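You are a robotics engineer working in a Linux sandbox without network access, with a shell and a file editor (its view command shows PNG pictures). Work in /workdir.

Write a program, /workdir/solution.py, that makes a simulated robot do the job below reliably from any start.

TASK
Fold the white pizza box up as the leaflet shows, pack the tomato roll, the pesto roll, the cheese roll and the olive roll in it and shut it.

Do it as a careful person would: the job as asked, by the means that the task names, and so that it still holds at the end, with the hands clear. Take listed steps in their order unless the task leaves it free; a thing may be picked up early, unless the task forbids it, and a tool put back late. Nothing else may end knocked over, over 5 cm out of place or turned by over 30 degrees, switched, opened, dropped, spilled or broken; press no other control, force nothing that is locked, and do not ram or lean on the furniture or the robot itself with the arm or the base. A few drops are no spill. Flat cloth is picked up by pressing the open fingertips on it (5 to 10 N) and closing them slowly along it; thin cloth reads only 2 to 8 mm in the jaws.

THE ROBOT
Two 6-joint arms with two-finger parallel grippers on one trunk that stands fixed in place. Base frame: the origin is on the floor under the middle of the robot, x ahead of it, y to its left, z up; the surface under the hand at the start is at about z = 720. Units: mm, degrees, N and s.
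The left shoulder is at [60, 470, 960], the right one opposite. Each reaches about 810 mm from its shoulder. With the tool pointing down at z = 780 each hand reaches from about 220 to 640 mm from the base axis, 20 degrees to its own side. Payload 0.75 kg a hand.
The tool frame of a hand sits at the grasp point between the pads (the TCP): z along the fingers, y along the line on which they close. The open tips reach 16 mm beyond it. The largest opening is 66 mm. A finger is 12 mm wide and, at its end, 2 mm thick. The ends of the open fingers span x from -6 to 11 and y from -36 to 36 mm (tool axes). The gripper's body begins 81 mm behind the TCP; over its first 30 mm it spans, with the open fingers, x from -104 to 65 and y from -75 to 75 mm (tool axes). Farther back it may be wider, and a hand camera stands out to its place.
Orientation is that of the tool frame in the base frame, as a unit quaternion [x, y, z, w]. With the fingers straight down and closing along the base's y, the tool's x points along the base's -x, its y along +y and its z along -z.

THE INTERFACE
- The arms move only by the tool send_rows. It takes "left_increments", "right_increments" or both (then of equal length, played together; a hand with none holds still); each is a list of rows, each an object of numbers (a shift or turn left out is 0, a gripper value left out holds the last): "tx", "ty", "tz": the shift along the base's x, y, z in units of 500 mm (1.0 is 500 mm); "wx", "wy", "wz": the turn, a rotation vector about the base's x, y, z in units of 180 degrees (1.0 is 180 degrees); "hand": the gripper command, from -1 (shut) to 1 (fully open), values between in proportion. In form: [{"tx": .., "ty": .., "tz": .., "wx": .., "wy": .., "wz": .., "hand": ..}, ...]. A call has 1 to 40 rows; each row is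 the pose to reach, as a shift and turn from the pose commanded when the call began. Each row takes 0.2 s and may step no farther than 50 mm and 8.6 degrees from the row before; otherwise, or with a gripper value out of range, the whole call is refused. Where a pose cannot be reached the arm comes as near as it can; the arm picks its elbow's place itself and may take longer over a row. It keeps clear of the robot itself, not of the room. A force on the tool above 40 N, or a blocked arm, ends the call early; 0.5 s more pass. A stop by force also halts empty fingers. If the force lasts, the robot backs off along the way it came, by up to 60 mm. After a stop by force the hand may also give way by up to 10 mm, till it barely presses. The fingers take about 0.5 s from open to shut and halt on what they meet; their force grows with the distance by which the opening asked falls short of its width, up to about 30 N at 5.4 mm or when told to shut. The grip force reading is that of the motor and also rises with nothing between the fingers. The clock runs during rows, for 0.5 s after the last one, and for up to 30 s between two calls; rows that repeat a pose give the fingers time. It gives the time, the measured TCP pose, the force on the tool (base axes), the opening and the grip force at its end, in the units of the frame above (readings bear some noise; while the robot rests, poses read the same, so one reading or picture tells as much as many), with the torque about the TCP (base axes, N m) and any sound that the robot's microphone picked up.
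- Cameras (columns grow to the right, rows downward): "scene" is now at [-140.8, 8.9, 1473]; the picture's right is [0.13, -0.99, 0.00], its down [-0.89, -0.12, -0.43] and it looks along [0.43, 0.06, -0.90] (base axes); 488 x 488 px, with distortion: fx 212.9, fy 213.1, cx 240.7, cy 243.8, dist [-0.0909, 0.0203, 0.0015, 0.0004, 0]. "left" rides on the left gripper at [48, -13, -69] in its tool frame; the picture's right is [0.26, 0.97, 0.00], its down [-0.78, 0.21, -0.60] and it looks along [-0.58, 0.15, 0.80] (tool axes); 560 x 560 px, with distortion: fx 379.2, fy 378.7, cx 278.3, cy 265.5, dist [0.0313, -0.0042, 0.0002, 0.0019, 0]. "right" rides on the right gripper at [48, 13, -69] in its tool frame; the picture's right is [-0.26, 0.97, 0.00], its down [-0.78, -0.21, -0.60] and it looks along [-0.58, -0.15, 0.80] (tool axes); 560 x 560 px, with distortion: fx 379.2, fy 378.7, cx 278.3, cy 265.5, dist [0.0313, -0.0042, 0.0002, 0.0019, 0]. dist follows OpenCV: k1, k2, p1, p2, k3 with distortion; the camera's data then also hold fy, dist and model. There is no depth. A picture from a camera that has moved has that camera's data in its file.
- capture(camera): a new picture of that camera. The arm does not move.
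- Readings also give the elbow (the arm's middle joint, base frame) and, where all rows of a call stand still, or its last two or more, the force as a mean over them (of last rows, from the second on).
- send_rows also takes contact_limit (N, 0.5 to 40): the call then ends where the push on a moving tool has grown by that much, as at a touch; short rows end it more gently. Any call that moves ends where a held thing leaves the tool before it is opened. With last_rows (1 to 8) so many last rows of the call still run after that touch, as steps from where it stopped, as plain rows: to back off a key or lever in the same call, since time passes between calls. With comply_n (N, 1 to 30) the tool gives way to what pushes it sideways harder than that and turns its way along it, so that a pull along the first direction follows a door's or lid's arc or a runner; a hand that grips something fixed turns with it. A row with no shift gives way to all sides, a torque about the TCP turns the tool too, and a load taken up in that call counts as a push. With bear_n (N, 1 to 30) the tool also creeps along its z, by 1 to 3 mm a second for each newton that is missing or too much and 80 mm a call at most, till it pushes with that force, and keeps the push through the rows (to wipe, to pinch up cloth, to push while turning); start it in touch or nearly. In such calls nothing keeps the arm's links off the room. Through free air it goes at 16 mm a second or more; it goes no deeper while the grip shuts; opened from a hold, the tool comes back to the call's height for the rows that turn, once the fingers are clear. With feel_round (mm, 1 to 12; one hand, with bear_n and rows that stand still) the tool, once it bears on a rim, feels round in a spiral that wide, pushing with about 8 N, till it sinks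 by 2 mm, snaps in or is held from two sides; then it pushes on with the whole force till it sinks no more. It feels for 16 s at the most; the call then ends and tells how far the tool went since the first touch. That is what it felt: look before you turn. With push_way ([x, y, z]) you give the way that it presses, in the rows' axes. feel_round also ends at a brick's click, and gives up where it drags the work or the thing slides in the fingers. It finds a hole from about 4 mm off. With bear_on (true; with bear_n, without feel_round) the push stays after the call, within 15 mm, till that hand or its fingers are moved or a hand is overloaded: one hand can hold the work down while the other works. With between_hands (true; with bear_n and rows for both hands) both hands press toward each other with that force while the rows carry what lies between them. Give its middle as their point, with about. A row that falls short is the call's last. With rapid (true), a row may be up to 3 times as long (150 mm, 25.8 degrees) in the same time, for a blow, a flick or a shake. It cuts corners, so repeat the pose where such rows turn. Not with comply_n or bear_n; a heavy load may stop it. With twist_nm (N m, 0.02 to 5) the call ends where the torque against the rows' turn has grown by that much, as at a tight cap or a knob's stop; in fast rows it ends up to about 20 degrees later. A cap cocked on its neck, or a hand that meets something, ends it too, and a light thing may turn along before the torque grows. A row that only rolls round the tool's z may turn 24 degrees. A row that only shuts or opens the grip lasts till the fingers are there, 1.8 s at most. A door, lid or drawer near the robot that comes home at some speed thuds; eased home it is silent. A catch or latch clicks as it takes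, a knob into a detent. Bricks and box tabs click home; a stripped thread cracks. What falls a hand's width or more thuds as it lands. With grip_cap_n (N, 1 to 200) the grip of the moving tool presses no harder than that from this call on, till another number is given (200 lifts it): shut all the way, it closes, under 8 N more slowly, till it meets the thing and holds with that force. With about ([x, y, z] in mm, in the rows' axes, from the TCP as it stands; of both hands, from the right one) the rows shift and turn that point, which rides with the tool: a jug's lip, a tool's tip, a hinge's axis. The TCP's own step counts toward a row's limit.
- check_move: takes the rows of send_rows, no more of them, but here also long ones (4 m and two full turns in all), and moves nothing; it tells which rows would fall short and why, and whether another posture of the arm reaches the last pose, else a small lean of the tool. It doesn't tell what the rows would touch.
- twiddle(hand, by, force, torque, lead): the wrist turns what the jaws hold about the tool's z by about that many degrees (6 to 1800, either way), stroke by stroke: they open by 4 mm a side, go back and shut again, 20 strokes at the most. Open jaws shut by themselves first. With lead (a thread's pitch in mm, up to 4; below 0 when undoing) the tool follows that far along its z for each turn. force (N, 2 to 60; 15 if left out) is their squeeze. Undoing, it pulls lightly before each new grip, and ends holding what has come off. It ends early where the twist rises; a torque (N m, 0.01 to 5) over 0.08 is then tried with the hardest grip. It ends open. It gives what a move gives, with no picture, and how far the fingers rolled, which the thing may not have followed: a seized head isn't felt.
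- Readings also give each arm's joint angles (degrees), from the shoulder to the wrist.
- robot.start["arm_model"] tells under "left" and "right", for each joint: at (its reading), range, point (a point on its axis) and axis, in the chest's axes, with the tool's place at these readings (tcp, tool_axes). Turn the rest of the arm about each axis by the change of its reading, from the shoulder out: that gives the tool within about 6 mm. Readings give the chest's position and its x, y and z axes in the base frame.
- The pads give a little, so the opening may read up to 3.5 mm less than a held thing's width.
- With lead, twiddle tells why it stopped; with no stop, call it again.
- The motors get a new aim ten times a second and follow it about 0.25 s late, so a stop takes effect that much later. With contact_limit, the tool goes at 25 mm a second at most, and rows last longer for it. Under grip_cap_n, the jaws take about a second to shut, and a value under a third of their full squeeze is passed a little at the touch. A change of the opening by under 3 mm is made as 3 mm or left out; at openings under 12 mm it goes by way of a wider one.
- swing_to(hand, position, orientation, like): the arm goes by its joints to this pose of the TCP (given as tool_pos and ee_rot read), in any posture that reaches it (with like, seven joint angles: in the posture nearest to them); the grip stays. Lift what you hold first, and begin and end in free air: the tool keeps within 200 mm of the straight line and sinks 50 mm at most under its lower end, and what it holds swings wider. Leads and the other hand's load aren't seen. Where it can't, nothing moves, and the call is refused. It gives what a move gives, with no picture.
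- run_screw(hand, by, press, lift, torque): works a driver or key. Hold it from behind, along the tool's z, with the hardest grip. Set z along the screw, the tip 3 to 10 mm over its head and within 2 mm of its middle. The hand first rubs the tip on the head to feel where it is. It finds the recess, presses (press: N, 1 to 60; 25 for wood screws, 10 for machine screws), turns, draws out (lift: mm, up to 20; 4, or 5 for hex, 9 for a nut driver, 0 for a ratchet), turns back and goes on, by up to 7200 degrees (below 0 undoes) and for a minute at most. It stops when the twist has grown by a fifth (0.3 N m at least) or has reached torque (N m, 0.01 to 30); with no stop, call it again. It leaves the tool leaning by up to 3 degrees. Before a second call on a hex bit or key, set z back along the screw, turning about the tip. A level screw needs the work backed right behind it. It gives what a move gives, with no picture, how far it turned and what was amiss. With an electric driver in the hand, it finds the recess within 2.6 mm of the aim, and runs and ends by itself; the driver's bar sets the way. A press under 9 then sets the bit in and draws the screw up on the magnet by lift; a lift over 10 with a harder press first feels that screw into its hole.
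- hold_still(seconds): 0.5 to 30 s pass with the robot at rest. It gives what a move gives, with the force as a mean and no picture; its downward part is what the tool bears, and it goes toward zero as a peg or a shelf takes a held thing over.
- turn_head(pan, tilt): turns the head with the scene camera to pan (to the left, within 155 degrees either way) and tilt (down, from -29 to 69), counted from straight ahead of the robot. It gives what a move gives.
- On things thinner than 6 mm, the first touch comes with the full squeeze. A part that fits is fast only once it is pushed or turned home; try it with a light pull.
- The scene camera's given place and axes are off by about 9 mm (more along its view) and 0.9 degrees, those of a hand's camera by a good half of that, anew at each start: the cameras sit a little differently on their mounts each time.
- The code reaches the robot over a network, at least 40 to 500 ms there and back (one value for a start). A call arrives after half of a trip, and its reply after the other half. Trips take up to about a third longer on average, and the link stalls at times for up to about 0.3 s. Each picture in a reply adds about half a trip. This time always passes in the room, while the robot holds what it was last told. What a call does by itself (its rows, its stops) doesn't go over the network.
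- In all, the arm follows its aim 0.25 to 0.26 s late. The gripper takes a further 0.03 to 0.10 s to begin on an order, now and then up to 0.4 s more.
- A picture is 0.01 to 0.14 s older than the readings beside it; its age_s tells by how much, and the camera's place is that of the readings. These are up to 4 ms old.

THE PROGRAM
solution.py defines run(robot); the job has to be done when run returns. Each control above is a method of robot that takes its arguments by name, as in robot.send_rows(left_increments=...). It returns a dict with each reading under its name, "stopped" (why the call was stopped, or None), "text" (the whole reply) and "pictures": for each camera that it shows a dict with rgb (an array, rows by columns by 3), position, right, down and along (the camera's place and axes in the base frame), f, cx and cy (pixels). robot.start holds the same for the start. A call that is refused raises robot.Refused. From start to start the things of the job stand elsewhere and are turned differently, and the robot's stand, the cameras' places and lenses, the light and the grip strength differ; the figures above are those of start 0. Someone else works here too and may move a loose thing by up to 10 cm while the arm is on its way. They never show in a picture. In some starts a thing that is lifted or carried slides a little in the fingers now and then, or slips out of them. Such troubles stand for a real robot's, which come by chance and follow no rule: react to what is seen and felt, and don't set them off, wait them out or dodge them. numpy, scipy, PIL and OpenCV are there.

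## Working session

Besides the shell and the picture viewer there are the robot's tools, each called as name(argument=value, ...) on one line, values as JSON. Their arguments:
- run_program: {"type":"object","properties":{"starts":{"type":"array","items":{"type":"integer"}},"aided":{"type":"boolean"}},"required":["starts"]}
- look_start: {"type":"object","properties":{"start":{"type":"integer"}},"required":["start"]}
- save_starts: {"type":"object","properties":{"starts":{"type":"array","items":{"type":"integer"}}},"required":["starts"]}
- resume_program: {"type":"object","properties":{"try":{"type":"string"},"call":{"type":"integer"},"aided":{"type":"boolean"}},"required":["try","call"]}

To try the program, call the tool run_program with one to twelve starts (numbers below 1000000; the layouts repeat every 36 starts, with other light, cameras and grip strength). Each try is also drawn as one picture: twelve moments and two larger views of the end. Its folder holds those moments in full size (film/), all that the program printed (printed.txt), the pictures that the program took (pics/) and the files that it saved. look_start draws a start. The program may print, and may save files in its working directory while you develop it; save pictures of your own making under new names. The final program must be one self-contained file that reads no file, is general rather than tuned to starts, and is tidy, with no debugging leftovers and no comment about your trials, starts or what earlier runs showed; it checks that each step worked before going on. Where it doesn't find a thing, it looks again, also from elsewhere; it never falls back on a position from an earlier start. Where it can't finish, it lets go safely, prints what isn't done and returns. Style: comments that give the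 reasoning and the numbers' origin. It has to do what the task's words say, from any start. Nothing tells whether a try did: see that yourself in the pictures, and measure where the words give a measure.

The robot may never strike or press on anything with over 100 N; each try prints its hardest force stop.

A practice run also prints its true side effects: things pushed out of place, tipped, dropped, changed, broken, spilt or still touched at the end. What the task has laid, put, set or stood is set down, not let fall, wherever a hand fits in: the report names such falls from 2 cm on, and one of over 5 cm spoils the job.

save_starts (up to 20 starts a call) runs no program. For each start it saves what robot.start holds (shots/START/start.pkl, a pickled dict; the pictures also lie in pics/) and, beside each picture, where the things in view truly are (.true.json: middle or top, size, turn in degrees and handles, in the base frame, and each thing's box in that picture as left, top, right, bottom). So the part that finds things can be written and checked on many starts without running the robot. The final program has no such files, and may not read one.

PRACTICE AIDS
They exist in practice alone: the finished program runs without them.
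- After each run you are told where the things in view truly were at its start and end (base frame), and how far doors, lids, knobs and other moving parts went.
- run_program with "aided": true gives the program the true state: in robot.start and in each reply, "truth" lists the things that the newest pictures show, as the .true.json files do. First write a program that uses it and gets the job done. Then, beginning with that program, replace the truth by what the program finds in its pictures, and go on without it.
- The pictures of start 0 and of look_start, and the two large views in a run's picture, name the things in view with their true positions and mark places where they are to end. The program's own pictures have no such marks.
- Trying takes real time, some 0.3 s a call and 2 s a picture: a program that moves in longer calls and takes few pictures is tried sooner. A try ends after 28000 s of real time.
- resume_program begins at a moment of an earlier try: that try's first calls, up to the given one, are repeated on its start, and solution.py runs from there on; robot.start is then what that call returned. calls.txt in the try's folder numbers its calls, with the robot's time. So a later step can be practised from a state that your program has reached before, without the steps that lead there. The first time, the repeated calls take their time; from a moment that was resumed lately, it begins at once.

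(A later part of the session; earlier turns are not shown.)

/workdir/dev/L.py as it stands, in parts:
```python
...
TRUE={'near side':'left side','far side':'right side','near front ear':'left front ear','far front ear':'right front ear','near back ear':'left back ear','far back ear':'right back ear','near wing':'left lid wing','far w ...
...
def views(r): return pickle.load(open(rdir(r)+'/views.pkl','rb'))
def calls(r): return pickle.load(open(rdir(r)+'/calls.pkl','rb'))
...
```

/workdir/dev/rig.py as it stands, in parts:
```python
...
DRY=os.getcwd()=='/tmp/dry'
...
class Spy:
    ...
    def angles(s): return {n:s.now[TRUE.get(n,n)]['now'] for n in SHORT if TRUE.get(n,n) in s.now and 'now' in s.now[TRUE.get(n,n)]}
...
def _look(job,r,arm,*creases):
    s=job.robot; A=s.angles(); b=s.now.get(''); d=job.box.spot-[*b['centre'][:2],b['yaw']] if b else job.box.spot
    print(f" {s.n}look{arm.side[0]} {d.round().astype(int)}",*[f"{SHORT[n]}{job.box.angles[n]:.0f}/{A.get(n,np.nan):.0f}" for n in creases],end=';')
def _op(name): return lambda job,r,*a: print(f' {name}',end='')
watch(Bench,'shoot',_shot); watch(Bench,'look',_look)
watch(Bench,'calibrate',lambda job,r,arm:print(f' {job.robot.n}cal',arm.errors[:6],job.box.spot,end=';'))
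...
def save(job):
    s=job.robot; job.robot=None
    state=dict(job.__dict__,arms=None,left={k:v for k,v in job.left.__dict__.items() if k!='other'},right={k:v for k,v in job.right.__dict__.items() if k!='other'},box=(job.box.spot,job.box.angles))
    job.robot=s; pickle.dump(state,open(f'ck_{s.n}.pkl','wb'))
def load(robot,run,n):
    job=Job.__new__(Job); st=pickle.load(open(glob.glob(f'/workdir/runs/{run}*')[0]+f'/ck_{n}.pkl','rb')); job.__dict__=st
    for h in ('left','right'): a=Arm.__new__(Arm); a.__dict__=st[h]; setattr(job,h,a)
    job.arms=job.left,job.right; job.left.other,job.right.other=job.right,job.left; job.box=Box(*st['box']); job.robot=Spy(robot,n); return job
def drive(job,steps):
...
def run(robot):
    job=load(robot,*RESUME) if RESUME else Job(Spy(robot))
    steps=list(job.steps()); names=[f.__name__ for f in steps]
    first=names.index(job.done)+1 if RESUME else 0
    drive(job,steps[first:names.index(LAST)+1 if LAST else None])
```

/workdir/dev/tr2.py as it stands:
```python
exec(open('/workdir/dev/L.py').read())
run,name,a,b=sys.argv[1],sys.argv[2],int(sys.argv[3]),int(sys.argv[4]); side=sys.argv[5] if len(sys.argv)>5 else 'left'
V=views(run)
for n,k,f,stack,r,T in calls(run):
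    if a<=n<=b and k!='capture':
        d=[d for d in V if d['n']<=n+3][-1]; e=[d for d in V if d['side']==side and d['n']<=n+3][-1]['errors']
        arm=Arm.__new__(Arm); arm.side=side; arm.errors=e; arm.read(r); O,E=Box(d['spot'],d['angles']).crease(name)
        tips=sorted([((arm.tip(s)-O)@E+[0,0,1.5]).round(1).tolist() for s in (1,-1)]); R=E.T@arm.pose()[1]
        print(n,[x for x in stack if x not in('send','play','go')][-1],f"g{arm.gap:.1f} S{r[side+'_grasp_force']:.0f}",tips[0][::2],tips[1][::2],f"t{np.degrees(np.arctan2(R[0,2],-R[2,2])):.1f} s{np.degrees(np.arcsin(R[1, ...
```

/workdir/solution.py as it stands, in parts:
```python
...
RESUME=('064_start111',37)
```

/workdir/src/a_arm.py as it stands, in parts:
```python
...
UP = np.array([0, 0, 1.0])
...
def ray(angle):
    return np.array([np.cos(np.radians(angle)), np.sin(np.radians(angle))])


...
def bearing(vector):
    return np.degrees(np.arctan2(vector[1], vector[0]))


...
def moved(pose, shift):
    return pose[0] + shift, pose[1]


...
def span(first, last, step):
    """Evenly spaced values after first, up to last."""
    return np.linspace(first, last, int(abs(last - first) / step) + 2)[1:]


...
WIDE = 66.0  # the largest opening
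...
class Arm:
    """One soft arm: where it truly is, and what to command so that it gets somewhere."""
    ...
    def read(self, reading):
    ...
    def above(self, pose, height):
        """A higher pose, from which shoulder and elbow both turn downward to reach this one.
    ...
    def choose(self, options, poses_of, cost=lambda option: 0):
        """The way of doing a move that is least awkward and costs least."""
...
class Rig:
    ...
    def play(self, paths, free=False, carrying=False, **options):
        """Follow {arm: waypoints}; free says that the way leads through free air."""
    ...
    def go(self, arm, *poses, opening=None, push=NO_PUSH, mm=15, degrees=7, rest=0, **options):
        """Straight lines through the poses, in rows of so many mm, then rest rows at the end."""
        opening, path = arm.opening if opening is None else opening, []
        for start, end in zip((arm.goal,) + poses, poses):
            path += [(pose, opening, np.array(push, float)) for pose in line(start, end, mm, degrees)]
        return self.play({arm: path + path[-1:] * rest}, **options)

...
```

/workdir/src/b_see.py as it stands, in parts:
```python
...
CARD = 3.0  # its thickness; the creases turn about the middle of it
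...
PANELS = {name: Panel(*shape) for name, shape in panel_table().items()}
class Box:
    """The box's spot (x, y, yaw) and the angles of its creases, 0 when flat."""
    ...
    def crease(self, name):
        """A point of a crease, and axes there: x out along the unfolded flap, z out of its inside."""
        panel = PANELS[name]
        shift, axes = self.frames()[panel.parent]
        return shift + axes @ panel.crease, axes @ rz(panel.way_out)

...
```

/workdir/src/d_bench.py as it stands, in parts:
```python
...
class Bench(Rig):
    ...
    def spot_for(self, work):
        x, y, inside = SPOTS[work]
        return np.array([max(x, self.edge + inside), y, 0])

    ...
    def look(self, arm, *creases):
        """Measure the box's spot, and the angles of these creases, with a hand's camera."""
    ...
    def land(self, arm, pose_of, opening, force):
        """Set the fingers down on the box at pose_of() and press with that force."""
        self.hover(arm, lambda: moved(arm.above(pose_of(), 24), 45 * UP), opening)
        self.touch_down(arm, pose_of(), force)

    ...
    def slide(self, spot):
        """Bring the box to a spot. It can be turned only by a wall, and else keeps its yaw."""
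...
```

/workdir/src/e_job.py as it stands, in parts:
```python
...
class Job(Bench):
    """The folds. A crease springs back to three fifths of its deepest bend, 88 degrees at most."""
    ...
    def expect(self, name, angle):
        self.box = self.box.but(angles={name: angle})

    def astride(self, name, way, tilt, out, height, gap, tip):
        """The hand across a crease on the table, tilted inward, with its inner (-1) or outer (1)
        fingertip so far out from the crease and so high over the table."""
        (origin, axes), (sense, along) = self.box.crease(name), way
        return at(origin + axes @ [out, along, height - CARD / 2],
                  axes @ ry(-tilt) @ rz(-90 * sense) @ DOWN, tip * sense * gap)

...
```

View /workdir/start0/pics/000_scene.png

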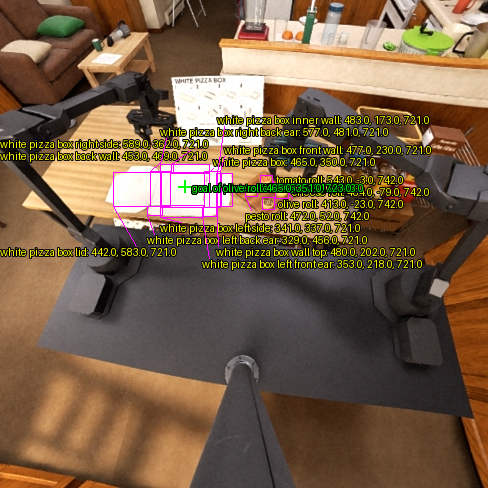

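```bash
cd /workdir && python3 - <<'E'
s=open('dev/rig.py').read()
s=s.replace("""end=';')
def _op(name)""","""end=';')
    if not DRY: save(job)
def _op(name)""")
s=s.replace("first=names.index(job.done)+1 if RESUME else 0","first=0 if not RESUME else names.index(job.stage)+(job.stage==job.done) if job.stage in names else 2")
open('dev/rig.py','w').write(s)
E
cat > dev/nipy.py <<'E'

def nipy(self,name,plan,cap=4,force=16,bias=0,behind=10,off=0,step=2,squeeze=12,along=None,closing=None):
    arm,angle=self.left,self.box.angles[name]; s=self.robot
    down=-force*UP; held=behind+ray(angle)@[PANELS[name].width,CARD/2]; gap=min(WIDE,held+7.5)
    def standing(way,tilt,out,gap): return self.astride(name,way,tilt,out,CARD,gap,-1)
    def tip(which):
        origin,axes=self.box.crease(name); return (arm.tip(which*way[0])-origin)@axes
    def tilt():
        d=tip(1)-tip(-1); return bearing([d[0],d[2]])
    def note(t=''): print(f" {t}[{s.angles().get(name,np.nan):.1f} t{tilt():.1f} g{arm.gap:.1f} S{s.last['left_grasp_force']:.0f}]",end='')
    way=arm.choose(product((1,-1),(0,-15,-30) if along is None else (along,)),lambda w:[arm.above(standing(w,0,-behind,gap),24)]+[standing(w,tilt,-behind,held) for tilt in np.linspace(0,35,8)],lambda w:abs(w[1])/15)
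    print(f'\n{s.n} cap{cap} f{force} off{off}',end='')
    self.land(arm,lambda:standing(way,0,-behind,gap),gap,closing or force)
    out,_,inner_height=tip(-1); first=-(closing or force)*UP
    self.go(arm,self.astride(name,way,-6,out+gap-0.3,0,gap,1),push=first,degrees=3,rest=1); floor=tip(1)[2]+1.5
    level=np.clip(np.degrees((tip(1)[2]-inner_height)/gap),-4.5,-1); print(f' out{out:.1f} in{inner_height+1.5:.1f} table{floor:.1f} t{tilt():.1f} lev{level:.1f}',end=''); level+=off
    self.go(arm,standing(way,level,out,gap),push=first,degrees=3)
    press=down-bias*self.box.crease(name)[1][:,0]; shut=held-squeeze
    self.go(arm,standing(way,level,out,held),opening=shut,grip_cap_n=cap,push=first,rest=4); note('c'); print(f'z{tip(-1)[2]+1.5:.1f},{tip(1)[2]+1.5:.1f} x{tip(1)[0]:.1f}',end='')
    out,held=tip(-1)[0],arm.gap
    last=level
    for t,c in plan:
        self.play({arm:[(standing(way,k,out,held),shut,press) for k in (span(last,t,step) if t!=last else [t]*2)]},grip_cap_n=c); last=t; note(f'{c}')
        if s.last['left_grasp_force']<1: break
    gaps=np.linspace(arm.gap,min(WIDE,arm.gap+12),5)[1:]
    self.play({arm:[(standing(way,last,out,g),g,share*press) for g,share in zip(gaps,(0.5,0.2,0,0))]},grip_cap_n=200)
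    self.go(arm,moved(arm.goal,8*UP),moved(arm.goal,70*UP),mm=12,free=True)
    self.expect(name,s.angles().get(name,0)); print(f' rest{self.box.angles[name]:.1f}',end='')
Job.nipy=nipy
def run(robot):
    job=load(robot,*RESUME); drive(job,[lambda:exp(job)])
E
cp dev/nipy.py dev/x3.py; cat >> dev/x3.py <<'E'
def exp(j):
    j.look(j.left); j.slide(j.spot_for('start near side')); j.look(j.left)
    for off in (0.6,-0.4,-1.4):
        for cap in (4,7):
            j.nipy('near side',[(5,cap),(5,9),(5,12),(5,15),(5,19)],cap=cap,off=off)
E
X=x3 dev/mk - 064_start111 107; ls runs | tail -8
```

```text
063_start127
063_start26
064_start111
064_start26
065_start127
066_start127
067_start127
068_start111
```

resume_program(try="064_start111", call=107, aided=true)

```text
start 111: the program ran to its end; ended at 333 s after 103 calls; force stops 0; side effects: none; picture: runs/069_start111/film.png
truly, at the start (base frame, mm): white pizza box middle [356.0, 199.0, 721.0], turned -27.0 degrees; tomato roll middle [274.0, -241.0, 742.0], turned 101.0 degrees; white pizza box inside top [357.0, 200.0, 723.0], turned -27.0 degrees; pesto roll middle [292.0, -329.0, 742.0], turned -179.0 degrees; cheese roll middle [368.0, -223.0, 742.0], turned -99.0 degrees; olive roll middle [386.0, -311.0, 742.0], turned -19.0 degrees; white pizza box right front ear middle [412.0, 35.0, 721.0], turned to -0.0 degrees (shut 90.0, open 0.0); white pizza box wall top middle [288.0, 67.0, 721.0], turned to -0.0 degrees (shut 90.0, open 0.0); white pizza box inner wall middle [275.0, 42.0, 721.0], turned to -0.0 degrees (shut 90.0, open 0.0); serving board middle [330.0, -276.0, 726.0], turned 101.0 degrees; white pizza box front wall middle [301.0, 93.0, 721.0], turned to -0.0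 degrees (shut 90.0, open 0.0); white pizza box right side middle [467.0, 142.0, 721.0], turned to 0.0 degrees (shut 90.0, open 0.0); teal gym shorts middle [659.0, -324.0, 754.0], its own corners (two of the hem, then the upper outer ends) [[613.0, -314.0, 721.0], [622.0, -443.0, 721.0], [726.0, -442.0, 725.0], [752.0, -294.0, 722.0]], the middle of its top edge [679.0, -400.0, 721.0], 18% lying open; white pizza box left side middle [245.0, 256.0, 721.0], turned to 0.0 degrees (shut 90.0, open 0.0); white pizza box right back ear middle [521.0, 248.0, 721.0], turned to 0.0 degrees (shut 90.0, open 0.0); white pizza box back wall middle [411.0, 305.0, 721.0], turned to -0.0 degrees (shut 90.0, open 0.0)
truly, at the end (base frame, mm): white pizza box middle [445.0, 241.0, 722.0], turned -6.0 degrees; tomato roll middle [274.0, -241.0, 742.0], turned 101.0 degrees; white pizza box inside top [446.0, 243.0, 723.0], turned -6.0 degrees; pesto roll middle [292.0, -329.0, 742.0], turned -179.0 degrees; cheese roll middle [368.0, -223.0, 742.0], turned -99.0 degrees; olive roll middle [386.0, -311.0, 742.0], turned -19.0 degrees; white pizza box left lid wing middle [357.0, 490.0, 722.0], turned to 0.0 degrees (shut 90.0, open 0.0); white pizza box left back ear middle [334.0, 373.0, 722.0], turned to 0.0 degrees (shut 90.0, open 0.0); white pizza box lid middle [471.0, 474.0, 721.0], turned to 0.0 degrees (shut 90.0, open 0.0); white pizza box back wall middle [458.0, 360.0, 721.0], turned to -0.0 degrees (shut 90.0, open 0.0); white pizza box lid flap middle [482.0, 584.0, 722.0], turned to 0.0 degrees (shut 90.0, open 0.0); serving board middle [330.0, -276.0, 726.0], turned 101.0 degrees; white pizza box left side middle [321.0, 255.0, 722.0], turned to 0.0 degrees (shut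 90.0, open 0.0); white pizza box right lid wing middle [585.0, 465.0, 722.0], turned to 0.0 degrees (shut 90.0, open 0.0); white pizza box right back ear middle [582.0, 347.0, 722.0], turned to 0.0 degrees (shut 90.0, open 0.0); teal gym shorts middle [659.0, -324.0, 754.0], its own corners (two of the hem, then the upper outer ends) [[613.0, -314.0, 721.0], [622.0, -443.0, 721.0], [726.0, -442.0, 725.0], [752.0, -294.0, 722.0]], the middle of its top edge [679.0, -400.0, 721.0], 18% lying open
truly, parts that move: white pizza box right front ear turns from 90 (shut) to 0 (open) degrees: -0 at the start, -0 to -0 on the way, 0 at the end; white pizza box wall top turns from 90 (shut) to 0 (open) degrees: -0 at the start, -0.1 to -0 on the way, -0 at the end; white pizza box inner wall turns from 90 (shut) to 0 (open) degrees: -0 at the start, -0 to 0.1 on the way, 0 at the end; white pizza box front wall turns from 90 (shut) to 0 (open) degrees: -0 at the start, -0 to 0.1 on the way, 0 at the end; white pizza box right side turns from 90 (shut) to 0 (open) degrees: 0 at the start, 0 to 0 on the way, 0 at the end; white pizza box left side turns from 90 (shut) to 0 (open) degrees: 0 at the start, 0 to 9.2 on the way, 0 at the end; white pizza box right back ear turns from 90 (shut) to 0 (open) degrees: 0 at the start, 0 to 0 on the way, 0 at the end; white pizza box back wall turns from 90 (shut) to 0 (open) degrees: -0 at the start, -0 to 0.1 on the way, -0 at the end
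 109lookl [-9 -5  0]; drag_box 120lookl [-9 -6  0]; 122lookl [-9 -6  0];
122 cap4 f16 off0.6 out-9.7 in1.7 table-1.0 t-5.6 lev-2.4 c[0.1 t-1.5 g58.2 S4]z1.8,0.3 x51.2 4[1.3 t4.7 g49.1 S1] 9[1.3 t4.7 g49.1 S2] 12[1.3 t4.7 g49.1 S1] 15[1.3 t4.7 g49.1 S1] 19[1.3 t4.7 g49.1 S1] rest1.3
138 cap7 f16 off0.6 out-9.0 in1.8 table-1.2 t-5.5 lev-2.6 c[1.6 t-1.6 g57.9 S8]z1.9,0.3 x50.6 7[8.9 t4.8 g57.6 S7] 9[9.1 t5.0 g57.5 S8] 12[9.1 t5.0 g57.5 S11] 15[9.2 t5.0 g57.5 S16] 19[9.2 t5.0 g57.5 S16] rest0.0
154 cap4 f16 off-0.4 out-9.6 in1.9 table-1.0 t-5.8 lev-2.6 c[0.3 t-2.5 g57.1 S3]z2.0,-0.6 x50.7 4[1.1 t4.8 g50.4 S1] rest1.1
166 cap7 f16 off-0.4 out-9.4 in1.8 table-1.1 t-5.7 lev-2.5 c[1.3 t-2.7 g56.2 S5]z2.0,-0.6 x51.0 7[7.7 t4.5 g56.2 S5] 9[8.0 t4.8 g55.9 S8] 12[8.0 t4.8 g55.8 S10] 15[7.4 t4.9 g53.6 S10] 19[7.4 t4.9 g53.6 S10] rest0.2
182 cap4 f16 off-1.4 out-7.9 in1.7 table-1.1 t-5.9 lev-2.5 c[-0.0 t-2.9 g53.0 S5]z1.6,-1.1 x55.9 4[0.0 t4.6 g48.8 S1] rest0.0
194 cap7 f16 off-1.4 out-9.5 in1.7 table-1.1 t-5.4 lev-2.4 c[0.0 t-2.9 g58.6 S5]z1.9,-1.1 x55.9 7[0.0 t4.5 g49.5 S1] 9[0.0 t4.6 g49.5 S1] 12[0.0 t4.6 g49.5 S1] rest0.0
== <lambda> ck208 t328 [445.0, 241.0] y-6 
END [445.0, 241.0] y-6
```

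```bash
cd /workdir && cp dev/nipy.py dev/x3.py; cat >> dev/x3.py <<'E'
def exp(j):
    for cap in (7,10,14):
        j.nipy('near side',[(2,7)]+[(t,cap) for t in (2,5,7,9,11,13,15,18,21,25,30)],cap=7,off=.3)
        if j.box.angles['near side']>3: break
E
X=x3 dev/mk - 069_start111 122; ls runs/069_start111 | head -20
```

```text
calls.pkl
calls.txt
ck_109.pkl
ck_120.pkl
ck_122.pkl
ck_208.pkl
film
film.png
pics
printed.txt
solution.py
views.pkl
```

resume_program(try="069_start111", call=122, aided=true)

```text
start 111: the program ran to its end; ended at 284 s after 51 calls; force stops 0; side effects: none; picture: runs/070_start111/film.png
truly, at the start (base frame, mm): white pizza box middle [356.0, 199.0, 721.0], turned -27.0 degrees; tomato roll middle [274.0, -241.0, 742.0], turned 101.0 degrees; white pizza box inside top [357.0, 200.0, 723.0], turned -27.0 degrees; pesto roll middle [292.0, -329.0, 742.0], turned -179.0 degrees; cheese roll middle [368.0, -223.0, 742.0], turned -99.0 degrees; olive roll middle [386.0, -311.0, 742.0], turned -19.0 degrees; white pizza box right front ear middle [412.0, 35.0, 721.0], turned to -0.0 degrees (shut 90.0, open 0.0); white pizza box wall top middle [288.0, 67.0, 721.0], turned to -0.0 degrees (shut 90.0, open 0.0); white pizza box inner wall middle [275.0, 42.0, 721.0], turned to -0.0 degrees (shut 90.0, open 0.0); serving board middle [330.0, -276.0, 726.0], turned 101.0 degrees; white pizza box front wall middle [301.0, 93.0, 721.0], turned to -0.0 degrees (shut 90.0, open 0.0); white pizza box right side middle [467.0, 142.0, 721.0], turned to 0.0 degrees (shut 90.0, open 0.0); teal gym shorts middle [659.0, -324.0, 754.0], its own corners (two of the hem, then the upper outer ends) [[613.0, -314.0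, 721.0], [622.0, -443.0, 721.0], [726.0, -442.0, 725.0], [752.0, -294.0, 722.0]], the middle of its top edge [679.0, -400.0, 721.0], 18% lying open; white pizza box left side middle [245.0, 256.0, 721.0], turned to 0.0 degrees (shut 90.0, open 0.0); white pizza box right back ear middle [521.0, 248.0, 721.0], turned to 0.0 degrees (shut 90.0, open 0.0); white pizza box back wall middle [411.0, 305.0, 721.0], turned to -0.0 degrees (shut 90.0, open 0.0)
truly, at the end (base frame, mm): white pizza box middle [444.0, 242.0, 722.0], turned -7.0 degrees; tomato roll middle [274.0, -241.0, 742.0], turned 101.0 degrees; white pizza box inside top [444.0, 244.0, 723.0], turned -7.0 degrees; pesto roll middle [292.0, -329.0, 742.0], turned -179.0 degrees; cheese roll middle [368.0, -223.0, 742.0], turned -99.0 degrees; olive roll middle [386.0, -311.0, 742.0], turned -19.0 degrees; white pizza box left lid wing middle [357.0, 491.0, 722.0], turned to 0.0 degrees (shut 90.0, open 0.0); white pizza box left back ear middle [334.0, 375.0, 722.0], turned to 0.0 degrees (shut 90.0, open 0.0); white pizza box lid middle [471.0, 475.0, 721.0], turned to -0.0 degrees (shut 90.0, open 0.0); white pizza box back wall middle [457.0, 361.0, 721.0], turned to -0.0 degrees (shut 90.0, open 0.0); white pizza box lid flap middle [483.0, 584.0, 721.0], turned to 0.0 degrees (shut 90.0, open 0.0); serving board middle [330.0, -276.0, 726.0], turned 101.0 degrees; white pizza box left side middle [320.0, 256.0, 722.0], turned to 0.1 degrees (shut 90.0, open 0.0); white pizza box right lid wing middle [585.0, 465.0, 722.0], turned to 0.0 degrees (shut 90.0, open 0.0); white pizza box right back ear middle [581.0, 346.0, 722.0], turned to 0.0 degrees (shut 90.0, open 0.0); teal gym shorts middle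 [659.0, -324.0, 754.0], its own corners (two of the hem, then the upper outer ends) [[613.0, -314.0, 721.0], [622.0, -443.0, 721.0], [726.0, -442.0, 725.0], [752.0, -294.0, 722.0]], the middle of its top edge [679.0, -400.0, 721.0], 18% lying open
truly, parts that move: white pizza box right front ear turns from 90 (shut) to 0 (open) degrees: -0 at the start, -0 to -0 on the way, 0 at the end; white pizza box wall top turns from 90 (shut) to 0 (open) degrees: -0 at the start, -0 to -0 on the way, -0 at the end; white pizza box inner wall turns from 90 (shut) to 0 (open) degrees: -0 at the start, -0 to -0 on the way, 0 at the end; white pizza box front wall turns from 90 (shut) to 0 (open) degrees: -0 at the start, -0 to -0 on the way, 0 at the end; white pizza box right side turns from 90 (shut) to 0 (open) degrees: 0 at the start, 0 to 0 on the way, 0 at the end; white pizza box left side turns from 90 (shut) to 0 (open) degrees: 0 at the start, 0 to 12.6 on the way, 0.1 at the end; white pizza box right back ear turns from 90 (shut) to 0 (open) degrees: 0 at the start, 0 to 0 on the way, 0 at the end; white pizza box back wall turns from 90 (shut) to 0 (open) degrees: -0 at the start, -0 to -0 on the way, -0 at the end

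122 cap7 f16 off0.3 out-9.6 in1.9 table-1.0 t-5.6 lev-2.5 c[0.2 t-1.9 g58.2 S8]z1.9,-0.0 x51.0 7[4.8 t2.1 g58.2 S7] 7[4.8 t2.1 g58.2 S6] 7[8.0 t4.8 g58.0 S6] 7[10.0 t6.6 g57.9 S6] 7[0.0 t8.7 g49.7 S1] rest0.0
138 cap7 f16 off0.3 out-8.9 in1.8 table-1.0 t-5.4 lev-2.5 c[0.3 t-1.7 g57.2 S7]z2.0,0.3 x50.6 7[4.3 t1.8 g57.1 S8] 10[4.8 t2.2 g56.9 S8] 10[8.1 t5.2 g56.8 S8] 10[10.1 t7.0 g56.7 S8] 10[0.0 t8.6 g49.1 S0] rest0.0
154 cap7 f16 off0.3 out-9.9 in1.8 table-1.3 t-5.5 lev-2.7 c[-0.0 t-2.1 g58.1 S7]z1.9,-0.2 x50.6 7[4.6 t1.9 g58.0 S7] 14[5.0 t2.1 g57.9 S13] 14[8.3 t5.0 g57.7 S13] 14[10.3 t6.8 g57.6 S12] 14[12.6 t8.8 g57.5 S12] 14[0.1 t10.6 g49.0 S0] rest0.1
== <lambda> ck171 t279 [444.0, 242.0] y-7 
END [444.0, 242.0] y-7
```

```bash
cd /workdir && python3 dev/tr2.py 070:111 'near side' 126 136 2>&1 | tail -12; python3 dev/tr2.py 070:111 'near side' 160 170; cat dev/L.py | head -30
```

```text
126 touch_down g66.0 S0 [-12.5, 10.5] [53.5, 10.5] t-0.0 s-0.0 [-4.  2.  6.] 0.0 [444.0, 243.0]
127 touch_down g65.8 S0 [-9.1, 2.2] [56.7, 2.4] t0.2 s-0.2 [-2.  1.  9.] 0.0 [444.0, 243.0]
128 touch_down g65.7 S0 [-9.3, 1.9] [56.4, 2.0] t0.1 s-0.1 [-5.  4. 24.] 0.0 [444.0, 243.0]
129 nipy g65.0 S0 [-7.9, 5.3] [56.8, -1.0] t-5.6 s-0.3 [-12.   8.  20.] 0.0 [444.0, 243.0]
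130 nipy g66.0 S0 [-8.3, 1.9] [57.7, -0.3] t-1.9 s0.1 [ 7. -3. 16.] 0.0 [444.0, 243.0]
131 nipy g58.2 S8 [-6.8, 1.9] [51.3, -0.0] t-1.9 s0.0 [ 7. -4. 16.] 0.2 [443.0, 243.0]
132 nipy g58.2 S7 [-6.9, 2.0] [51.3, 4.1] t2.1 s-0.1 [ 8. -5. 17.] 4.8 [443.0, 243.0]
133 nipy g58.2 S6 [-6.9, 2.0] [51.3, 4.0] t2.1 s-0.1 [ 8. -4. 16.] 4.8 [443.0, 243.0]
134 nipy g58.0 S6 [-6.9, 2.1] [50.9, 6.9] t4.8 s-0.3 [ 9. -5. 18.] 8.0 [443.0, 243.0]
135 nipy g57.9 S6 [-7.1, 2.3] [50.4, 8.9] t6.6 s-0.2 [ 9. -6. 16.] 10.0 [443.0, 243.0]
136 nipy g49.7 S1 [-5.5, 2.0] [43.6, 9.5] t8.7 s-0.1 [ 1. -1. 15.] 0.0 [442.0, 243.0]
160 touch_down g65.9 S0 [-10.2, 1.8] [55.7, 1.4] t-0.3 s-0.1 [-7.  5. 23.] 0.0 [444.0, 242.0]
161 nipy g65.1 S0 [-8.6, 5.0] [56.2, -1.3] t-5.5 s-0.2 [-12.   8.  22.] 0.0 [444.0, 242.0]
162 nipy g66.0 S0 [-8.7, 1.9] [57.2, -0.6] t-2.1 s-0.2 [ 5. -3. 19.] 0.0 [444.0, 242.0]
163 nipy g58.1 S7 [-7.7, 1.9] [50.4, -0.2] t-2.1 s-0.2 [ 1. -1. 20.] -0.0 [443.0, 242.0]
164 nipy g58.0 S7 [-7.6, 1.8] [50.3, 3.7] t1.9 s-0.2 [ 9. -6. 19.] 4.6 [443.0, 242.0]
165 nipy g57.9 S13 [-7.6, 1.8] [50.3, 4.0] t2.1 s-0.1 [ 8. -4. 17.] 5.0 [443.0, 242.0]
166 nipy g57.7 S13 [-7.8, 2.0] [49.7, 7.1] t5.0 s-0.3 [10. -6. 20.] 8.3 [443.0, 242.0]
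167 nipy g57.6 S12 [-7.5, 2.1] [49.6, 8.9] t6.8 s-0.1 [10. -6. 20.] 10.3 [443.0, 242.0]
168 nipy g57.5 S12 [-7.9, 2.0] [48.9, 10.9] t8.8 s-0.0 [11. -6. 21.] 12.6 [443.0, 242.0]
169 nipy g49.0 S0 [-5.5, 2.1] [42.6, 11.2] t10.6 s0.1 [ 1. -1. 17.] 0.1 [442.0, 242.0]
170 nipy g60.8 S0 [-8.7, 2.8] [51.0, 14.2] t10.9 s0.2 [-9.  5. -8.] 0.1 [444.0, 242.0]
import glob,pickle,sys,os
for _f in sorted(glob.glob('/workdir/src/*.py')): exec(compile(open(_f).read(),_f,'exec'))
np.set_printoptions(precision=1,suppress=True,linewidth=200)
TRUE={'near side':'left side','far side':'right side','near front ear':'left front ear','far front ear':'right front ear','near back ear':'left back ear','far back ear':'right back ear','near wing':'left lid wing','far wing':'right lid wing'}
def rdir(r): 
    a,_,b=r.partition(':'); return sorted(glob.glob(f'/workdir/runs/{a}_start{b or "*"}'))[0]
def views(r): return pickle.load(open(rdir(r)+'/views.pkl','rb'))
def calls(r): return pickle.load(open(rdir(r)+'/calls.pkl','rb'))
class A: pass
def view_of(d):
    a=A(); a.side,a.q,a.errors=d['side'],d['q'],d['errors']; return View(d['pic'],a)
def draw(v,box=None,size=420,tag='',found=None):
    im=v.rgb[...,::-1].astype(np.uint8).copy()
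    if box is not None:
        for p in v.pixels(v.box_edges(box)[0]):
            if abs(p).max()<2000: cv2.circle(im,tuple(p.round().astype(int).tolist()),1,(0,0,255),-1)
    if found is not None:
        for p in found: cv2.circle(im,tuple(p.round().astype(int).tolist()),2,(0,200,0),-1)
    im=cv2.resize(im,(size,size),interpolation=cv2.INTER_AREA); cv2.putText(im,str(tag),(3,20),0,.6,(0,255,0),2); return im
def grid(ims,w=4):
    ims=list(ims); w=min(w,len(ims))
    while len(ims)%w: ims.append(ims[0]*0)
    cv2.imwrite('/workdir/v/a.png',np.vstack([np.hstack(ims[i:i+w]) for i in range(0,len(ims),w)]))
```

```bash
cd /workdir && cat > dev/tr4.py <<'E'
exec(open('/workdir/dev/L.py').read())
run,name,a,b=sys.argv[1],sys.argv[2],int(sys.argv[3]),int(sys.argv[4]); side='left'
V=views(run); np.set_printoptions(precision=2)
for n,k,f,stack,r,T in calls(run):
    if a<=n<=b and k!='capture':
        d=[d for d in V if d['n']<=n+3][-1]; e=d['errors']
        arm=Arm.__new__(Arm); arm.side=side; arm.errors=e; arm.read(r); O,E=Box(d['spot'],d['angles']).crease(name)
        print(n,[x for x in stack if x not in('send','play','go')][-1],f"t{r['clock']:.1f} g{arm.gap:.1f} S{r[side+'_grasp_force']:.1f}",(np.array(r[side+'_contact_force'])@E).round(1),np.array(r[side+'_wrist_torque'])@E,T.get(TRUE.get(name,name),['?'])[0],arm.q.round(0),r['stopped'] or '')
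E
python3 dev/tr4.py 070:111 'near side' 130 137; python3 dev/tr4.py 070:111 'near side' 162 170; python3 - <<'E'
exec(open('/workdir/dev/L.py').read())
for n,k,f,stack,r,T in calls('070:111'):
    if n in(136,169): print(r['text'][:1500])
E
```

```text
130 nipy t226.8 g66.0 S0.1 [ 6.9 -2.7 16.1] [ 0.07  0.76 -0.06] 0.0 [ 42.  27. 125.  -4.  25. -53.] 
131 nipy t228.5 g58.2 S8.4 [ 6.6 -4.1 15.8] [ 0.09  0.79 -0.09] 0.2 [ 42.  27. 125.  -4.  25. -53.] 
132 nipy t229.8 g58.2 S7.1 [ 7.5 -5.  17. ] [ 0.09  0.83 -0.12] 4.8 [ 41.  28. 122.  -0.  30. -58.] 
133 nipy t230.8 g58.2 S6.3 [ 7.9 -4.4 16.2] [ 0.06  0.85 -0.09] 4.8 [ 41.  28. 122.  -0.  30. -58.] 
134 nipy t231.9 g58.0 S6.5 [ 9.3 -4.7 18.1] [ 0.07  0.88 -0.04] 8.0 [ 40.  29. 120.   2.  34. -60.] 
135 nipy t233.0 g57.9 S6.2 [ 9.1 -5.7 16.2] [ 0.07  0.96 -0.09] 10.0 [ 39.  29. 118.   3.  37. -62.] 
136 nipy t234.6 g49.7 S0.7 [ 0.8 -1.2 14.6] [-0.17  0.05  0.05] 0.0 [ 38.  30. 116.   5.  40. -64.] 
137 nipy t236.0 g61.8 S0.1 [-11.2   5.4  -9.2] [-0.06 -0.15 -0.03] 0.0 [ 38.  30. 117.   5.  40. -64.] 
162 nipy t266.6 g66.0 S0.1 [ 4.9 -2.6 19.1] [-0.07  0.78 -0.06] 0.0 [ 43.  27. 125.  -5.  25. -51.] 
163 nipy t268.3 g58.1 S7.4 [ 1.5 -0.5 20. ] [-0.4   0.04 -0.09] -0.0 [ 42.  27. 125.  -5.  25. -52.] 
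164 nipy t269.5 g58.0 S6.6 [ 8.7 -5.5 18.8] [ 0.06  0.87 -0.12] 4.6 [ 41.  28. 122.  -0.  30. -58.] 
165 nipy t270.6 g57.9 S13.2 [ 7.9 -3.9 16.7] [ 0.05  0.86 -0.12] 5.0 [ 41.  28. 122.   0.  31. -58.] 
166 nipy t271.7 g57.7 S12.8 [10.  -5.9 19.7] [ 0.02  0.86 -0.14] 8.3 [ 40.  29. 119.   2.  35. -61.] 
167 nipy t272.7 g57.6 S12.0 [ 9.8 -6.  19.8] [ 0.1   0.88 -0.03] 10.3 [ 39.  29. 118.   4.  37. -63.] 
168 nipy t273.8 g57.5 S12.2 [11.3 -5.5 20.7] [-0.07  0.95 -0.1 ] 12.6 [ 38.  30. 117.   5.  40. -64.] 
169 nipy t275.4 g49.0 S0.1 [ 1.  -0.9 16.6] [-0.31 -0.01 -0.04] 0.1 [ 38.  31. 115.   6.  42. -66.] 
170 nipy t276.8 g60.8 S0.1 [-8.9  4.7 -8.4] [-0.02 -0.05  0.02] 0.1 [ 38.  30. 115.   6.  42. -65.] 
clock: 234.6
left_tool_pos: [327.1, 246.5, 740.7]
left_ee_rot: [0.755, 0.653, -0.036, -0.045]
left_contact_force: [-0.7, 1.3, 14.6]
left_wrist_torque: [0.16, -0.07, 0.05]
left_opening: 49.7
left_grasp_force: 0.7
left_joint angles: [38.2, 30.2, 0.0, 116.2, 4.7, 39.5, -63.9]
left_elbow: [219.1, 345.1, 1189.1]
right_tool_pos: [344.1, -466.1, 1024.2]
right_ee_rot: [0.014, 0.999, 0.022, 0.019]
right_contact_force: [13.0, 0.1, 2.1]
right_wrist_torque: [0.0, -0.06, -0.01]
right_opening: 66.0
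right_grasp_force: 0.0
right_joint angles: [-1.0, -15.0, 0.0, 113.0, 2.6, 80.0, 0.1]
right_elbow: [39.9, -470.2, 1265.1]
left joints allow a turn about the tool's z of: [110.0, -240.0]
chest position: [-0.1, -0.0, 959.8]
chest axes: [[1.0, 0.0, 0.0001], [0.0, 1.0, 0.0001], [-0.0001, -0.0001, 1.0]]
head pan, tilt: [-11.3, 67.9]
clock: 275.4
left_tool_pos: [327.5, 246.6, 741.3]
left_ee_rot: [0.754, 0.652, -0.048, -0.057]
left_contact_force: [-0.9, 1.0, 16.6]
left_wrist_torque: [0.31, -0.03, -0.04]
left_opening: 49.0
left_grasp_force: 0.1
left_joint angles: [37.6, 30.9, 0.0, 114.8, 6.0, 41.9, -65.5]
left_elbow: [223.0, 344.9, 1187.0]
right_tool_pos: [344.0, -466.1, 1024.2]
right_ee_rot: [0.014, 0.999, 0.022, 0.019]
right_contact_force: [13.0, 0.1, 2.5]
right_wrist_torque: [-0.02, -0.08, -0.01]
right_opening: 66.0
right_grasp_force: 0.2
right_joint angles: [-1.0, -15.1, 0.0, 113.0, 2.6, 80.0, 0.1]
right_elbow: [39.9, -470.2, 1265.1]
left joints allow a turn about the tool's z of: [110.0, -240.0]
chest position: [-0.2, -0.0, 959.8]
chest axes: [[1.0, 0.0, 0.0001], [0.0, 1.0, 0.0001], [-0.0001, -0.0001, 1.0]]
head pan, tilt: [-11.3, 67.9]
```

```bash
cd /workdir && cat runs/067_start127/printed.txt | cut -c1-900; cat runs/066_start127/printed.txt | cut -c1-500; python3 dev/tr4.py 067:127 'far side' 80 150 | grep nipx | cut -c1-100 | tail -32
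```

```text
cap4 f12 b2.5 D7 table0.9 c[0.3 g57.0 S9 z1.7] t7[9.9 g56.7 S4 z10.4] t8.5[11.2 g56.7 S3 z11.6] t10[12.1 g56.6 S3 z12.7] t11.5[0.0 g48.7 S0 z12.5] rest0.0 91lookl [-4  2  1];
cap6 f12 b2.5 D7 table1.0 c[0.0 g56.6 S6 z1.5] t7[9.7 g56.1 S5 z10.1] t8.5[11.4 g56.0 S5 z11.6] t10[12.9 g55.9 S5 z12.7] t11.5[14.4 g55.9 S5 z14.3] t13[16.0 g55.9 S4 z15.9] t14.5[0.7 g48.3 S0 z15.2] rest0.7 110lookl [-4  3  0];
cap10 f12 b2.5 D7 table0.9 c[0.8 g56.7 S9 z1.3] t7[10.3 g55.9 S10 z9.7] t8.5[12.2 g55.9 S10 z11.3] t10[13.9 g55.7 S9 z12.8] t11.5[15.5 g55.6 S10 z14.3] t13[17.1 g55.4 S9 z15.6] t14.5[18.7 g55.4 S8 z17.2] t16[20.3 g55.3 S9 z18.7] t18[22.6 g55.2 S9 z20.4] t20[25.1 g55.0 S11 z22.4] t23[28.1 g54.7 S10 z24.9] t26[31.4 g54.5 S10 z27.6] t30[10.5 g45.6 S0 z26.8] rest10.5 135lookl [-4  2  0];
== <lambda> ck135 t200 [406.0, 257.0] y1 FS10
END [406.0, 257.0] y1 FS10

cap10 f12 b2.5 D7 table1.1 c[0.1 g57.3 S9 z1.6] t8[11.2 g56.7 S10 z11.4] rest0.1 88lookl [-4  3  1];
cap10 f12 b2.5 D7 table0.8 c[0.2 g56.7 S9 z1.3] t8[11.2 g56.1 S10 z11.1] rest0.0 102lookl [-5  2  1];
cap6 f12 b2.5 D7 table1.0 c[0.2 g56.3 S6 z1.7] t8[10.9 g55.9 S5 z10.9] rest0.0 116lookl [-4  2  0];
cap6 f12 b2.5 D7 table0.8 c[-0.0 g56.8 S4 z1.5] t8[11.3 g56.4 S6 z11.7] rest0.0 130lookl [-4  3  0];
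cap4 f12 b2.5 D7 table1.0 c[0.1 g56.3 S9 z1.6] t8[10.7 g56.0 S3 z10.9] rest0.1 144lookl [-4  3  1];
cap6 f7 b2.5 D7 table0.9 c[0.2 g57.5 S6 z1.7] t8[11.1 g57.3 S6 z11.3] rest0.0 158lookl [-4  2  0];
cap6 f12 b2.5 D7 table1.0 c[0.1 g56.4 S6 z1.5] t8[10.8 g55.9 S5 z11.0] t14[0.1 g46.9 S0 z14.5] rest0.1
== <lambda> ck171 t263 [405.0, 252.0] y1 
END [405.0, 252.0] y1 
86 nipx t136.3 g56.6 S3.4 [19.1 -8.  17.1] [0.21 1.   0.08] 12.1 [ 29.  46.  82.  -6.  42. -52.] 
87 nipx t137.2 g48.7 S0.0 [12.3 -5.9 19.9] [0.26 0.93 0.03] 0.0 [ 30.  45.  85.  -7.  40. -51.] 
88 nipx t138.7 g61.0 S0.4 [-17.5   9.    7.3] [-0.05 -0.12 -0.05] 0.0 [ 30.  45.  84.  -8.  40. -50.
89 nipx t140.8 g60.9 S0.1 [-3.1  0.9 -8. ] [-0.13 -0.34 -0.05] 0.0 [ 30.  37.  83.  -6.  48. -52.] 
98 nipx t153.5 g65.1 S0.0 [-17.9   8.8  16.5] [ 0.08 -0.8   0.02] 0.0 [ 26.  56.  62.   4.  66. -61.
99 nipx t154.6 g65.7 S0.1 [16.8 -7.3 18.5] [ 0.14  1.13 -0.07] 0.0 [ 27.  54.  67.   2.  59. -60.] 
100 nipx t156.1 g56.6 S5.7 [20.2 -8.4 18.1] [ 0.32  0.92 -0.17] 0.0 [ 27.  53.  69.   2.  59. -60.] 
101 nipx t157.5 g56.1 S5.0 [21.8 -8.9 16.5] [ 0.13  0.95 -0.09] 9.7 [ 29.  47.  79.  -4.  46. -54.] 
102 nipx t158.4 g56.0 S5.0 [20.5 -8.8 16.2] [ 0.19  1.02 -0.05] 11.4 [ 29.  47.  81.  -5.  44. -53.]
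103 nipx t159.2 g55.9 S4.8 [20.  -8.7 16.6] [ 0.16  0.98 -0.03] 12.9 [ 29.  46.  82.  -6.  42. -52.]
104 nipx t160.1 g55.9 S4.6 [20.2 -8.2 16.8] [ 0.21  1.02 -0.03] 14.4 [ 30.  45.  84.  -8.  41. -50.]
105 nipx t161.0 g55.9 S3.7 [19.1 -9.2 15.4] [0.2  0.99 0.04] 16.0 [ 30.  44.  85.  -9.  38. -48.] 
106 nipx t162.1 g48.3 S0.0 [11.  -5.5 21.1] [ 0.31  0.86 -0.02] 0.7 [ 31.  44.  87. -11.  36. -46.] 
107 nipx t163.6 g60.5 S0.1 [-16.8   9.1   6.4] [-0.19 -0.23 -0.09] 0.7 [ 31.  44.  87. -11.  36. -46
108 nipx t165.6 g60.3 S0.0 [-2.7  0.9 -8.1] [-0.18 -0.36 -0.08] 0.7 [ 30.  36.  86.  -9.  44. -49.] 
117 nipx t178.5 g65.0 S0.1 [-19.    9.9  17.2] [ 0.03 -0.78  0.02] 0.7 [ 26.  56.  61.   4.  66. -60
118 nipx t179.6 g65.7 S0.0 [18.2 -7.3 18.4] [0.19 1.12 0.02] 0.7 [ 27.  54.  67.   2.  60. -59.] 
119 nipx t181.1 g56.7 S8.7 [19.3 -6.9 15.5] [ 0.11  0.57 -0.03] 0.8 [ 27.  53.  68.   2.  59. -59.] 
120 nipx t182.4 g55.9 S10.4 [20.3 -7.4 16. ] [0.17 0.92 0.07] 10.3 [ 29.  47.  79.  -3.  46. -54.] 
121 nipx t183.3 g55.9 S10.3 [19.  -7.5 17.8] [ 0.15  0.95 -0.09] 12.2 [ 29.  47.  81.  -5.  44. -53.
122 nipx t184.2 g55.7 S9.4 [19.7 -7.6 17. ] [ 0.17  1.02 -0.03] 13.9 [ 30.  46.  82.  -6.  43. -51.]
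123 nipx t185.1 g55.6 S9.5 [18.5 -9.1 17.5] [ 0.23  1.03 -0.05] 15.5 [ 30.  45.  84.  -8.  40. -50.]
124 nipx t185.9 g55.4 S9.2 [18.4 -8.3 16.9] [0.24 0.99 0.01] 17.1 [ 30.  44.  85.  -9.  38. -48.] 
125 nipx t186.8 g55.4 S8.5 [19.5 -8.9 15.4] [0.2  0.91 0.02] 18.7 [ 31.  44.  87. -11.  36. -47.] 
126 nipx t187.7 g55.3 S8.9 [18.7 -7.5 17.4] [0.22 0.97 0.04] 20.3 [ 31.  43.  88. -13.  35. -44.] 
127 nipx t188.6 g55.2 S8.6 [15.8 -7.  18.5] [0.24 0.98 0.05] 22.6 [ 31.  42.  90. -16.  33. -41.] 
128 nipx t189.7 g55.0 S10.7 [15.  -7.6 19.1] [0.29 0.95 0.05] 25.1 [ 32.  42.  92. -20.  30. -37.] 
129 nipx t190.6 g54.7 S10.2 [15.  -7.9 17.6] [0.3  0.88 0.12] 28.1 [ 33.  41.  95. -26.  27. -31.] 
130 nipx t191.5 g54.5 S10.0 [ 9.1 -4.8 21.8] [0.44 0.97 0.22] 31.4 [ 34.  40.  97. -34.  25. -23.] 
131 nipx t193.1 g45.6 S0.2 [ 3.2 -3.5 18.4] [0.53 0.58 0.27] 10.5 [ 35.  39. 101. -48.  21.  -9.] 
132 nipx t194.5 g57.1 S0.1 [-11.7   8.2   8. ] [ 0.02  0.17 -0.12] 10.5 [ 34.  39. 101. -48.  21.  -
133 nipx t196.8 g57.5 S0.1 [-1.6  1.4 -8.2] [-0.27 -0.13 -0.07] 10.5 [ 34.  30. 100. -35.  28. -23.]
```

```bash
cd /workdir && python3 - <<'E'
s=open('dev/nipy.py').read()
s=s.replace("along=None,closing=None)","along=None,closing=None,senses=(1,-1))").replace("product((1,-1),(0,-15","product(senses,(0,-15")
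s=s.replace("""    def note(t=''): print(f" {t}[{s.angles().get(name,np.nan):.1f} t{tilt():.1f} g{arm.gap:.1f} S{s.last['left_grasp_force']:.0f}]",end='')""",
"""    def note(t=''):
        a=s.angles().get(name,np.nan); print(f" [{a:.1f} d{tip(1)[2]+1.5-PANELS[name].width*ray(a)[1]:.1f} g{arm.gap:.1f} S{s.last['left_grasp_force']:.0f}]",end='')""")
s=s.replace("""print(f'\\n{s.n} cap{cap} f{force} off{off}',end='')""","""print(f'\\n{s.n} way{way} cap{cap} f{force} off{off}',end='')""")
open('dev/nipy.py','w').write(s)
E
cp dev/nipy.py dev/x3.py; cat >> dev/x3.py <<'E'
def exp(j):
    T=[6,6.6,7.2,7.8,8.4,9,9.6,10.2,11,12,13]
    for kw in (dict(),dict(senses=(1,)),dict(senses=(-1,)),dict(along=60),dict(bias=5)):
        try: j.nipy('near side',[(t,10) for t in T],cap=10,off=.3,**kw)
        except GiveUp as e: print(e)
E
X=x3 dev/mk - 069_start111 122
```

```text
(no output)
```

resume_program(try="069_start111", call=122, aided=true)

```text
start 111: the program ran to its end; ended at 325 s after 75 calls; force stops 0; side effects: none; picture: runs/071_start111/film.png
truly, at the start (base frame, mm): white pizza box middle [356.0, 199.0, 721.0], turned -27.0 degrees; tomato roll middle [274.0, -241.0, 742.0], turned 101.0 degrees; white pizza box inside top [357.0, 200.0, 723.0], turned -27.0 degrees; pesto roll middle [292.0, -329.0, 742.0], turned -179.0 degrees; cheese roll middle [368.0, -223.0, 742.0], turned -99.0 degrees; olive roll middle [386.0, -311.0, 742.0], turned -19.0 degrees; white pizza box right front ear middle [412.0, 35.0, 721.0], turned to -0.0 degrees (shut 90.0, open 0.0); white pizza box wall top middle [288.0, 67.0, 721.0], turned to -0.0 degrees (shut 90.0, open 0.0); white pizza box inner wall middle [275.0, 42.0, 721.0],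 turned to -0.0 degrees (shut 90.0, open 0.0); serving board middle [330.0, -276.0, 726.0], turned 101.0 degrees; white pizza box front wall middle [301.0, 93.0, 721.0], turned to -0.0 degrees (shut 90.0, open 0.0); white pizza box right side middle [467.0, 142.0, 721.0], turned to 0.0 degrees (shut 90.0, open 0.0); teal gym shorts middle [659.0, -324.0, 754.0], its own corners (two of the hem, then the upper outer ends) [[613.0, -314.0, 721.0], [622.0, -443.0, 721.0], [726.0, -442.0, 725.0], [752.0, -294.0, 722.0]], the middle of its top edge [679.0, -400.0, 721.0], 18% lying open; white pizza box left side middle [245.0, 256.0, 721.0], turned to 0.0 degrees (shut 90.0, open 0.0); white pizza box right back ear middle [521.0, 248.0, 721.0], turned to 0.0 degrees (shut 90.0, open 0.0); white pizza box back wall middle [411.0, 305.0, 721.0], turned to -0.0 degrees (shut 90.0, open 0.0)
truly, at the end (base frame, mm): white pizza box middle [448.0, 240.0, 722.0], turned -6.0 degrees; tomato roll middle [274.0, -241.0, 742.0], turned 101.0 degrees; white pizza box inside top [448.0, 242.0, 723.0], turned -6.0 degrees; pesto roll middle [292.0, -329.0, 742.0], turned -179.0 degrees; cheese roll middle [368.0, -223.0, 742.0], turned -99.0 degrees; olive roll middle [386.0, -311.0, 742.0], turned -19.0 degrees; white pizza box left lid wing middle [359.0, 488.0, 722.0], turned to 0.0 degrees (shut 90.0, open 0.0); white pizza box left back ear middle [336.0, 371.0, 722.0], turned to 0.0 degrees (shut 90.0, open 0.0); white pizza box lid middle [472.0, 473.0, 721.0], turned to -0.0 degrees (shut 90.0, open 0.0); white pizza box back wall middle [460.0, 359.0, 721.0], turned to -0.0 degrees (shut 90.0, open 0.0); white pizza box lid flap middle [483.0, 582.0, 721.0], turned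 to 0.0 degrees (shut 90.0, open 0.0); serving board middle [330.0, -276.0, 726.0], turned 101.0 degrees; white pizza box left side middle [324.0, 253.0, 722.0], turned to 1.1 degrees (shut 90.0, open 0.0); white pizza box right lid wing middle [586.0, 465.0, 722.0], turned to 0.0 degrees (shut 90.0, open 0.0); white pizza box right back ear middle [584.0, 346.0, 722.0], turned to 0.0 degrees (shut 90.0, open 0.0); teal gym shorts middle [659.0, -324.0, 754.0], its own corners (two of the hem, then the upper outer ends) [[613.0, -314.0, 721.0], [622.0, -443.0, 721.0], [726.0, -442.0, 725.0], [752.0, -294.0, 722.0]], the middle of its top edge [679.0, -400.0, 721.0], 18% lying open
truly, parts that move: white pizza box right front ear turns from 90 (shut) to 0 (open) degrees: -0 at the start, -0 to -0 on the way, 0 at the end; white pizza box wall top turns from 90 (shut) to 0 (open) degrees: -0 at the start, -0 to -0 on the way, -0 at the end; white pizza box inner wall turns from 90 (shut) to 0 (open) degrees: -0 at the start, -0 to -0 on the way, 0 at the end; white pizza box front wall turns from 90 (shut) to 0 (open) degrees: -0 at the start, -0 to -0 on the way, 0 at the end; white pizza box right side turns from 90 (shut) to 0 (open) degrees: 0 at the start, 0 to 0 on the way, 0 at the end; white pizza box left side turns from 90 (shut) to 0 (open) degrees: 0 at the start, 0 to 11.1 on the way, 1.1 at the end; white pizza box right back ear turns from 90 (shut) to 0 (open) degrees: 0 at the start, 0 to 0 on the way, 0 at the end; white pizza box back wall turns from 90 (shut) to 0 (open) degrees: -0 at the start, -0 to -0 on the way, -0 at the end

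122 way(-1, 0) cap10 f16 off0.3 out-9.6 in1.6 table-1.3 t-5.6 lev-2.6 [-0.0 d-0.1 g58.2 S8]z2.0,-0.1 x51.1 [9.3 d-0.4 g57.9 S8] [9.8 d-0.3 g57.9 S8] [10.7 d-0.4 g57.7 S9] [11.1 d-0.2 g57.7 S8] [11.1 d0.3 g57.7 S9] [0.0 d9.3 g49.4 S1] rest0.0
139 way(1, 0) cap10 f16 off0.3 out-10.0 in1.8 table-0.9 t-5.1 lev-2.4 [0.4 d-0.1 g59.1 S8]z1.9,0.3 x51.7 [9.3 d-0.2 g58.9 S8] [10.0 d-0.2 g58.8 S8] [0.0 d9.0 g55.8 S0] rest0.0
154 way(-1, 0) cap10 f16 off0.3 out-9.2 in1.8 table-1.0 t-5.2 lev-2.5 [0.0 d0.2 g57.5 S8]z2.0,0.2 x51.2 [8.8 d0.1 g56.9 S8] [0.0 d7.7 g52.0 S0] rest0.0
168 way(-1, 60) cap10 f16 off0.3 out-8.9 in1.6 table-1.2 t-5.5 lev-2.4 [-0.0 d-0.4 g56.9 S8]z1.6,-0.4 x50.5 [9.0 d-0.6 g56.6 S9] [9.6 d-0.5 g56.6 S8] [0.0 d8.0 g51.0 S1] [0.0 d8.4 g50.8 S1] rest0.0
183 way(-1, 0) cap10 f16 off0.3 out-9.9 in1.8 table-1.0 t-5.5 lev-2.4 [0.2 d0.2 g58.2 S8]z2.1,0.4 x50.6 [1.1 d5.3 g49.0 S0] rest1.1
== <lambda> ck195 t320 [448.0, 240.0] y-6 NS1
END [448.0, 240.0] y-6 NS1
```

```bash
cd /workdir && cp dev/nipy.py dev/x3.py; cat >> dev/x3.py <<'E'
def exp(j):
    T=[2,6,8,10,12,14,17,20,24]
    for kw in (dict(off=-.3),dict(off=-.6),dict(off=-.9),dict(off=-.6,force=24),dict(off=-.6,force=24,bias=5)):
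        j.nipy('near side',[(t,8) for t in T],cap=8,**kw)
        if j.box.angles['near side']>3: break
E
X=x3 dev/mk - 069_start111 122
```

```text
(no output)
```

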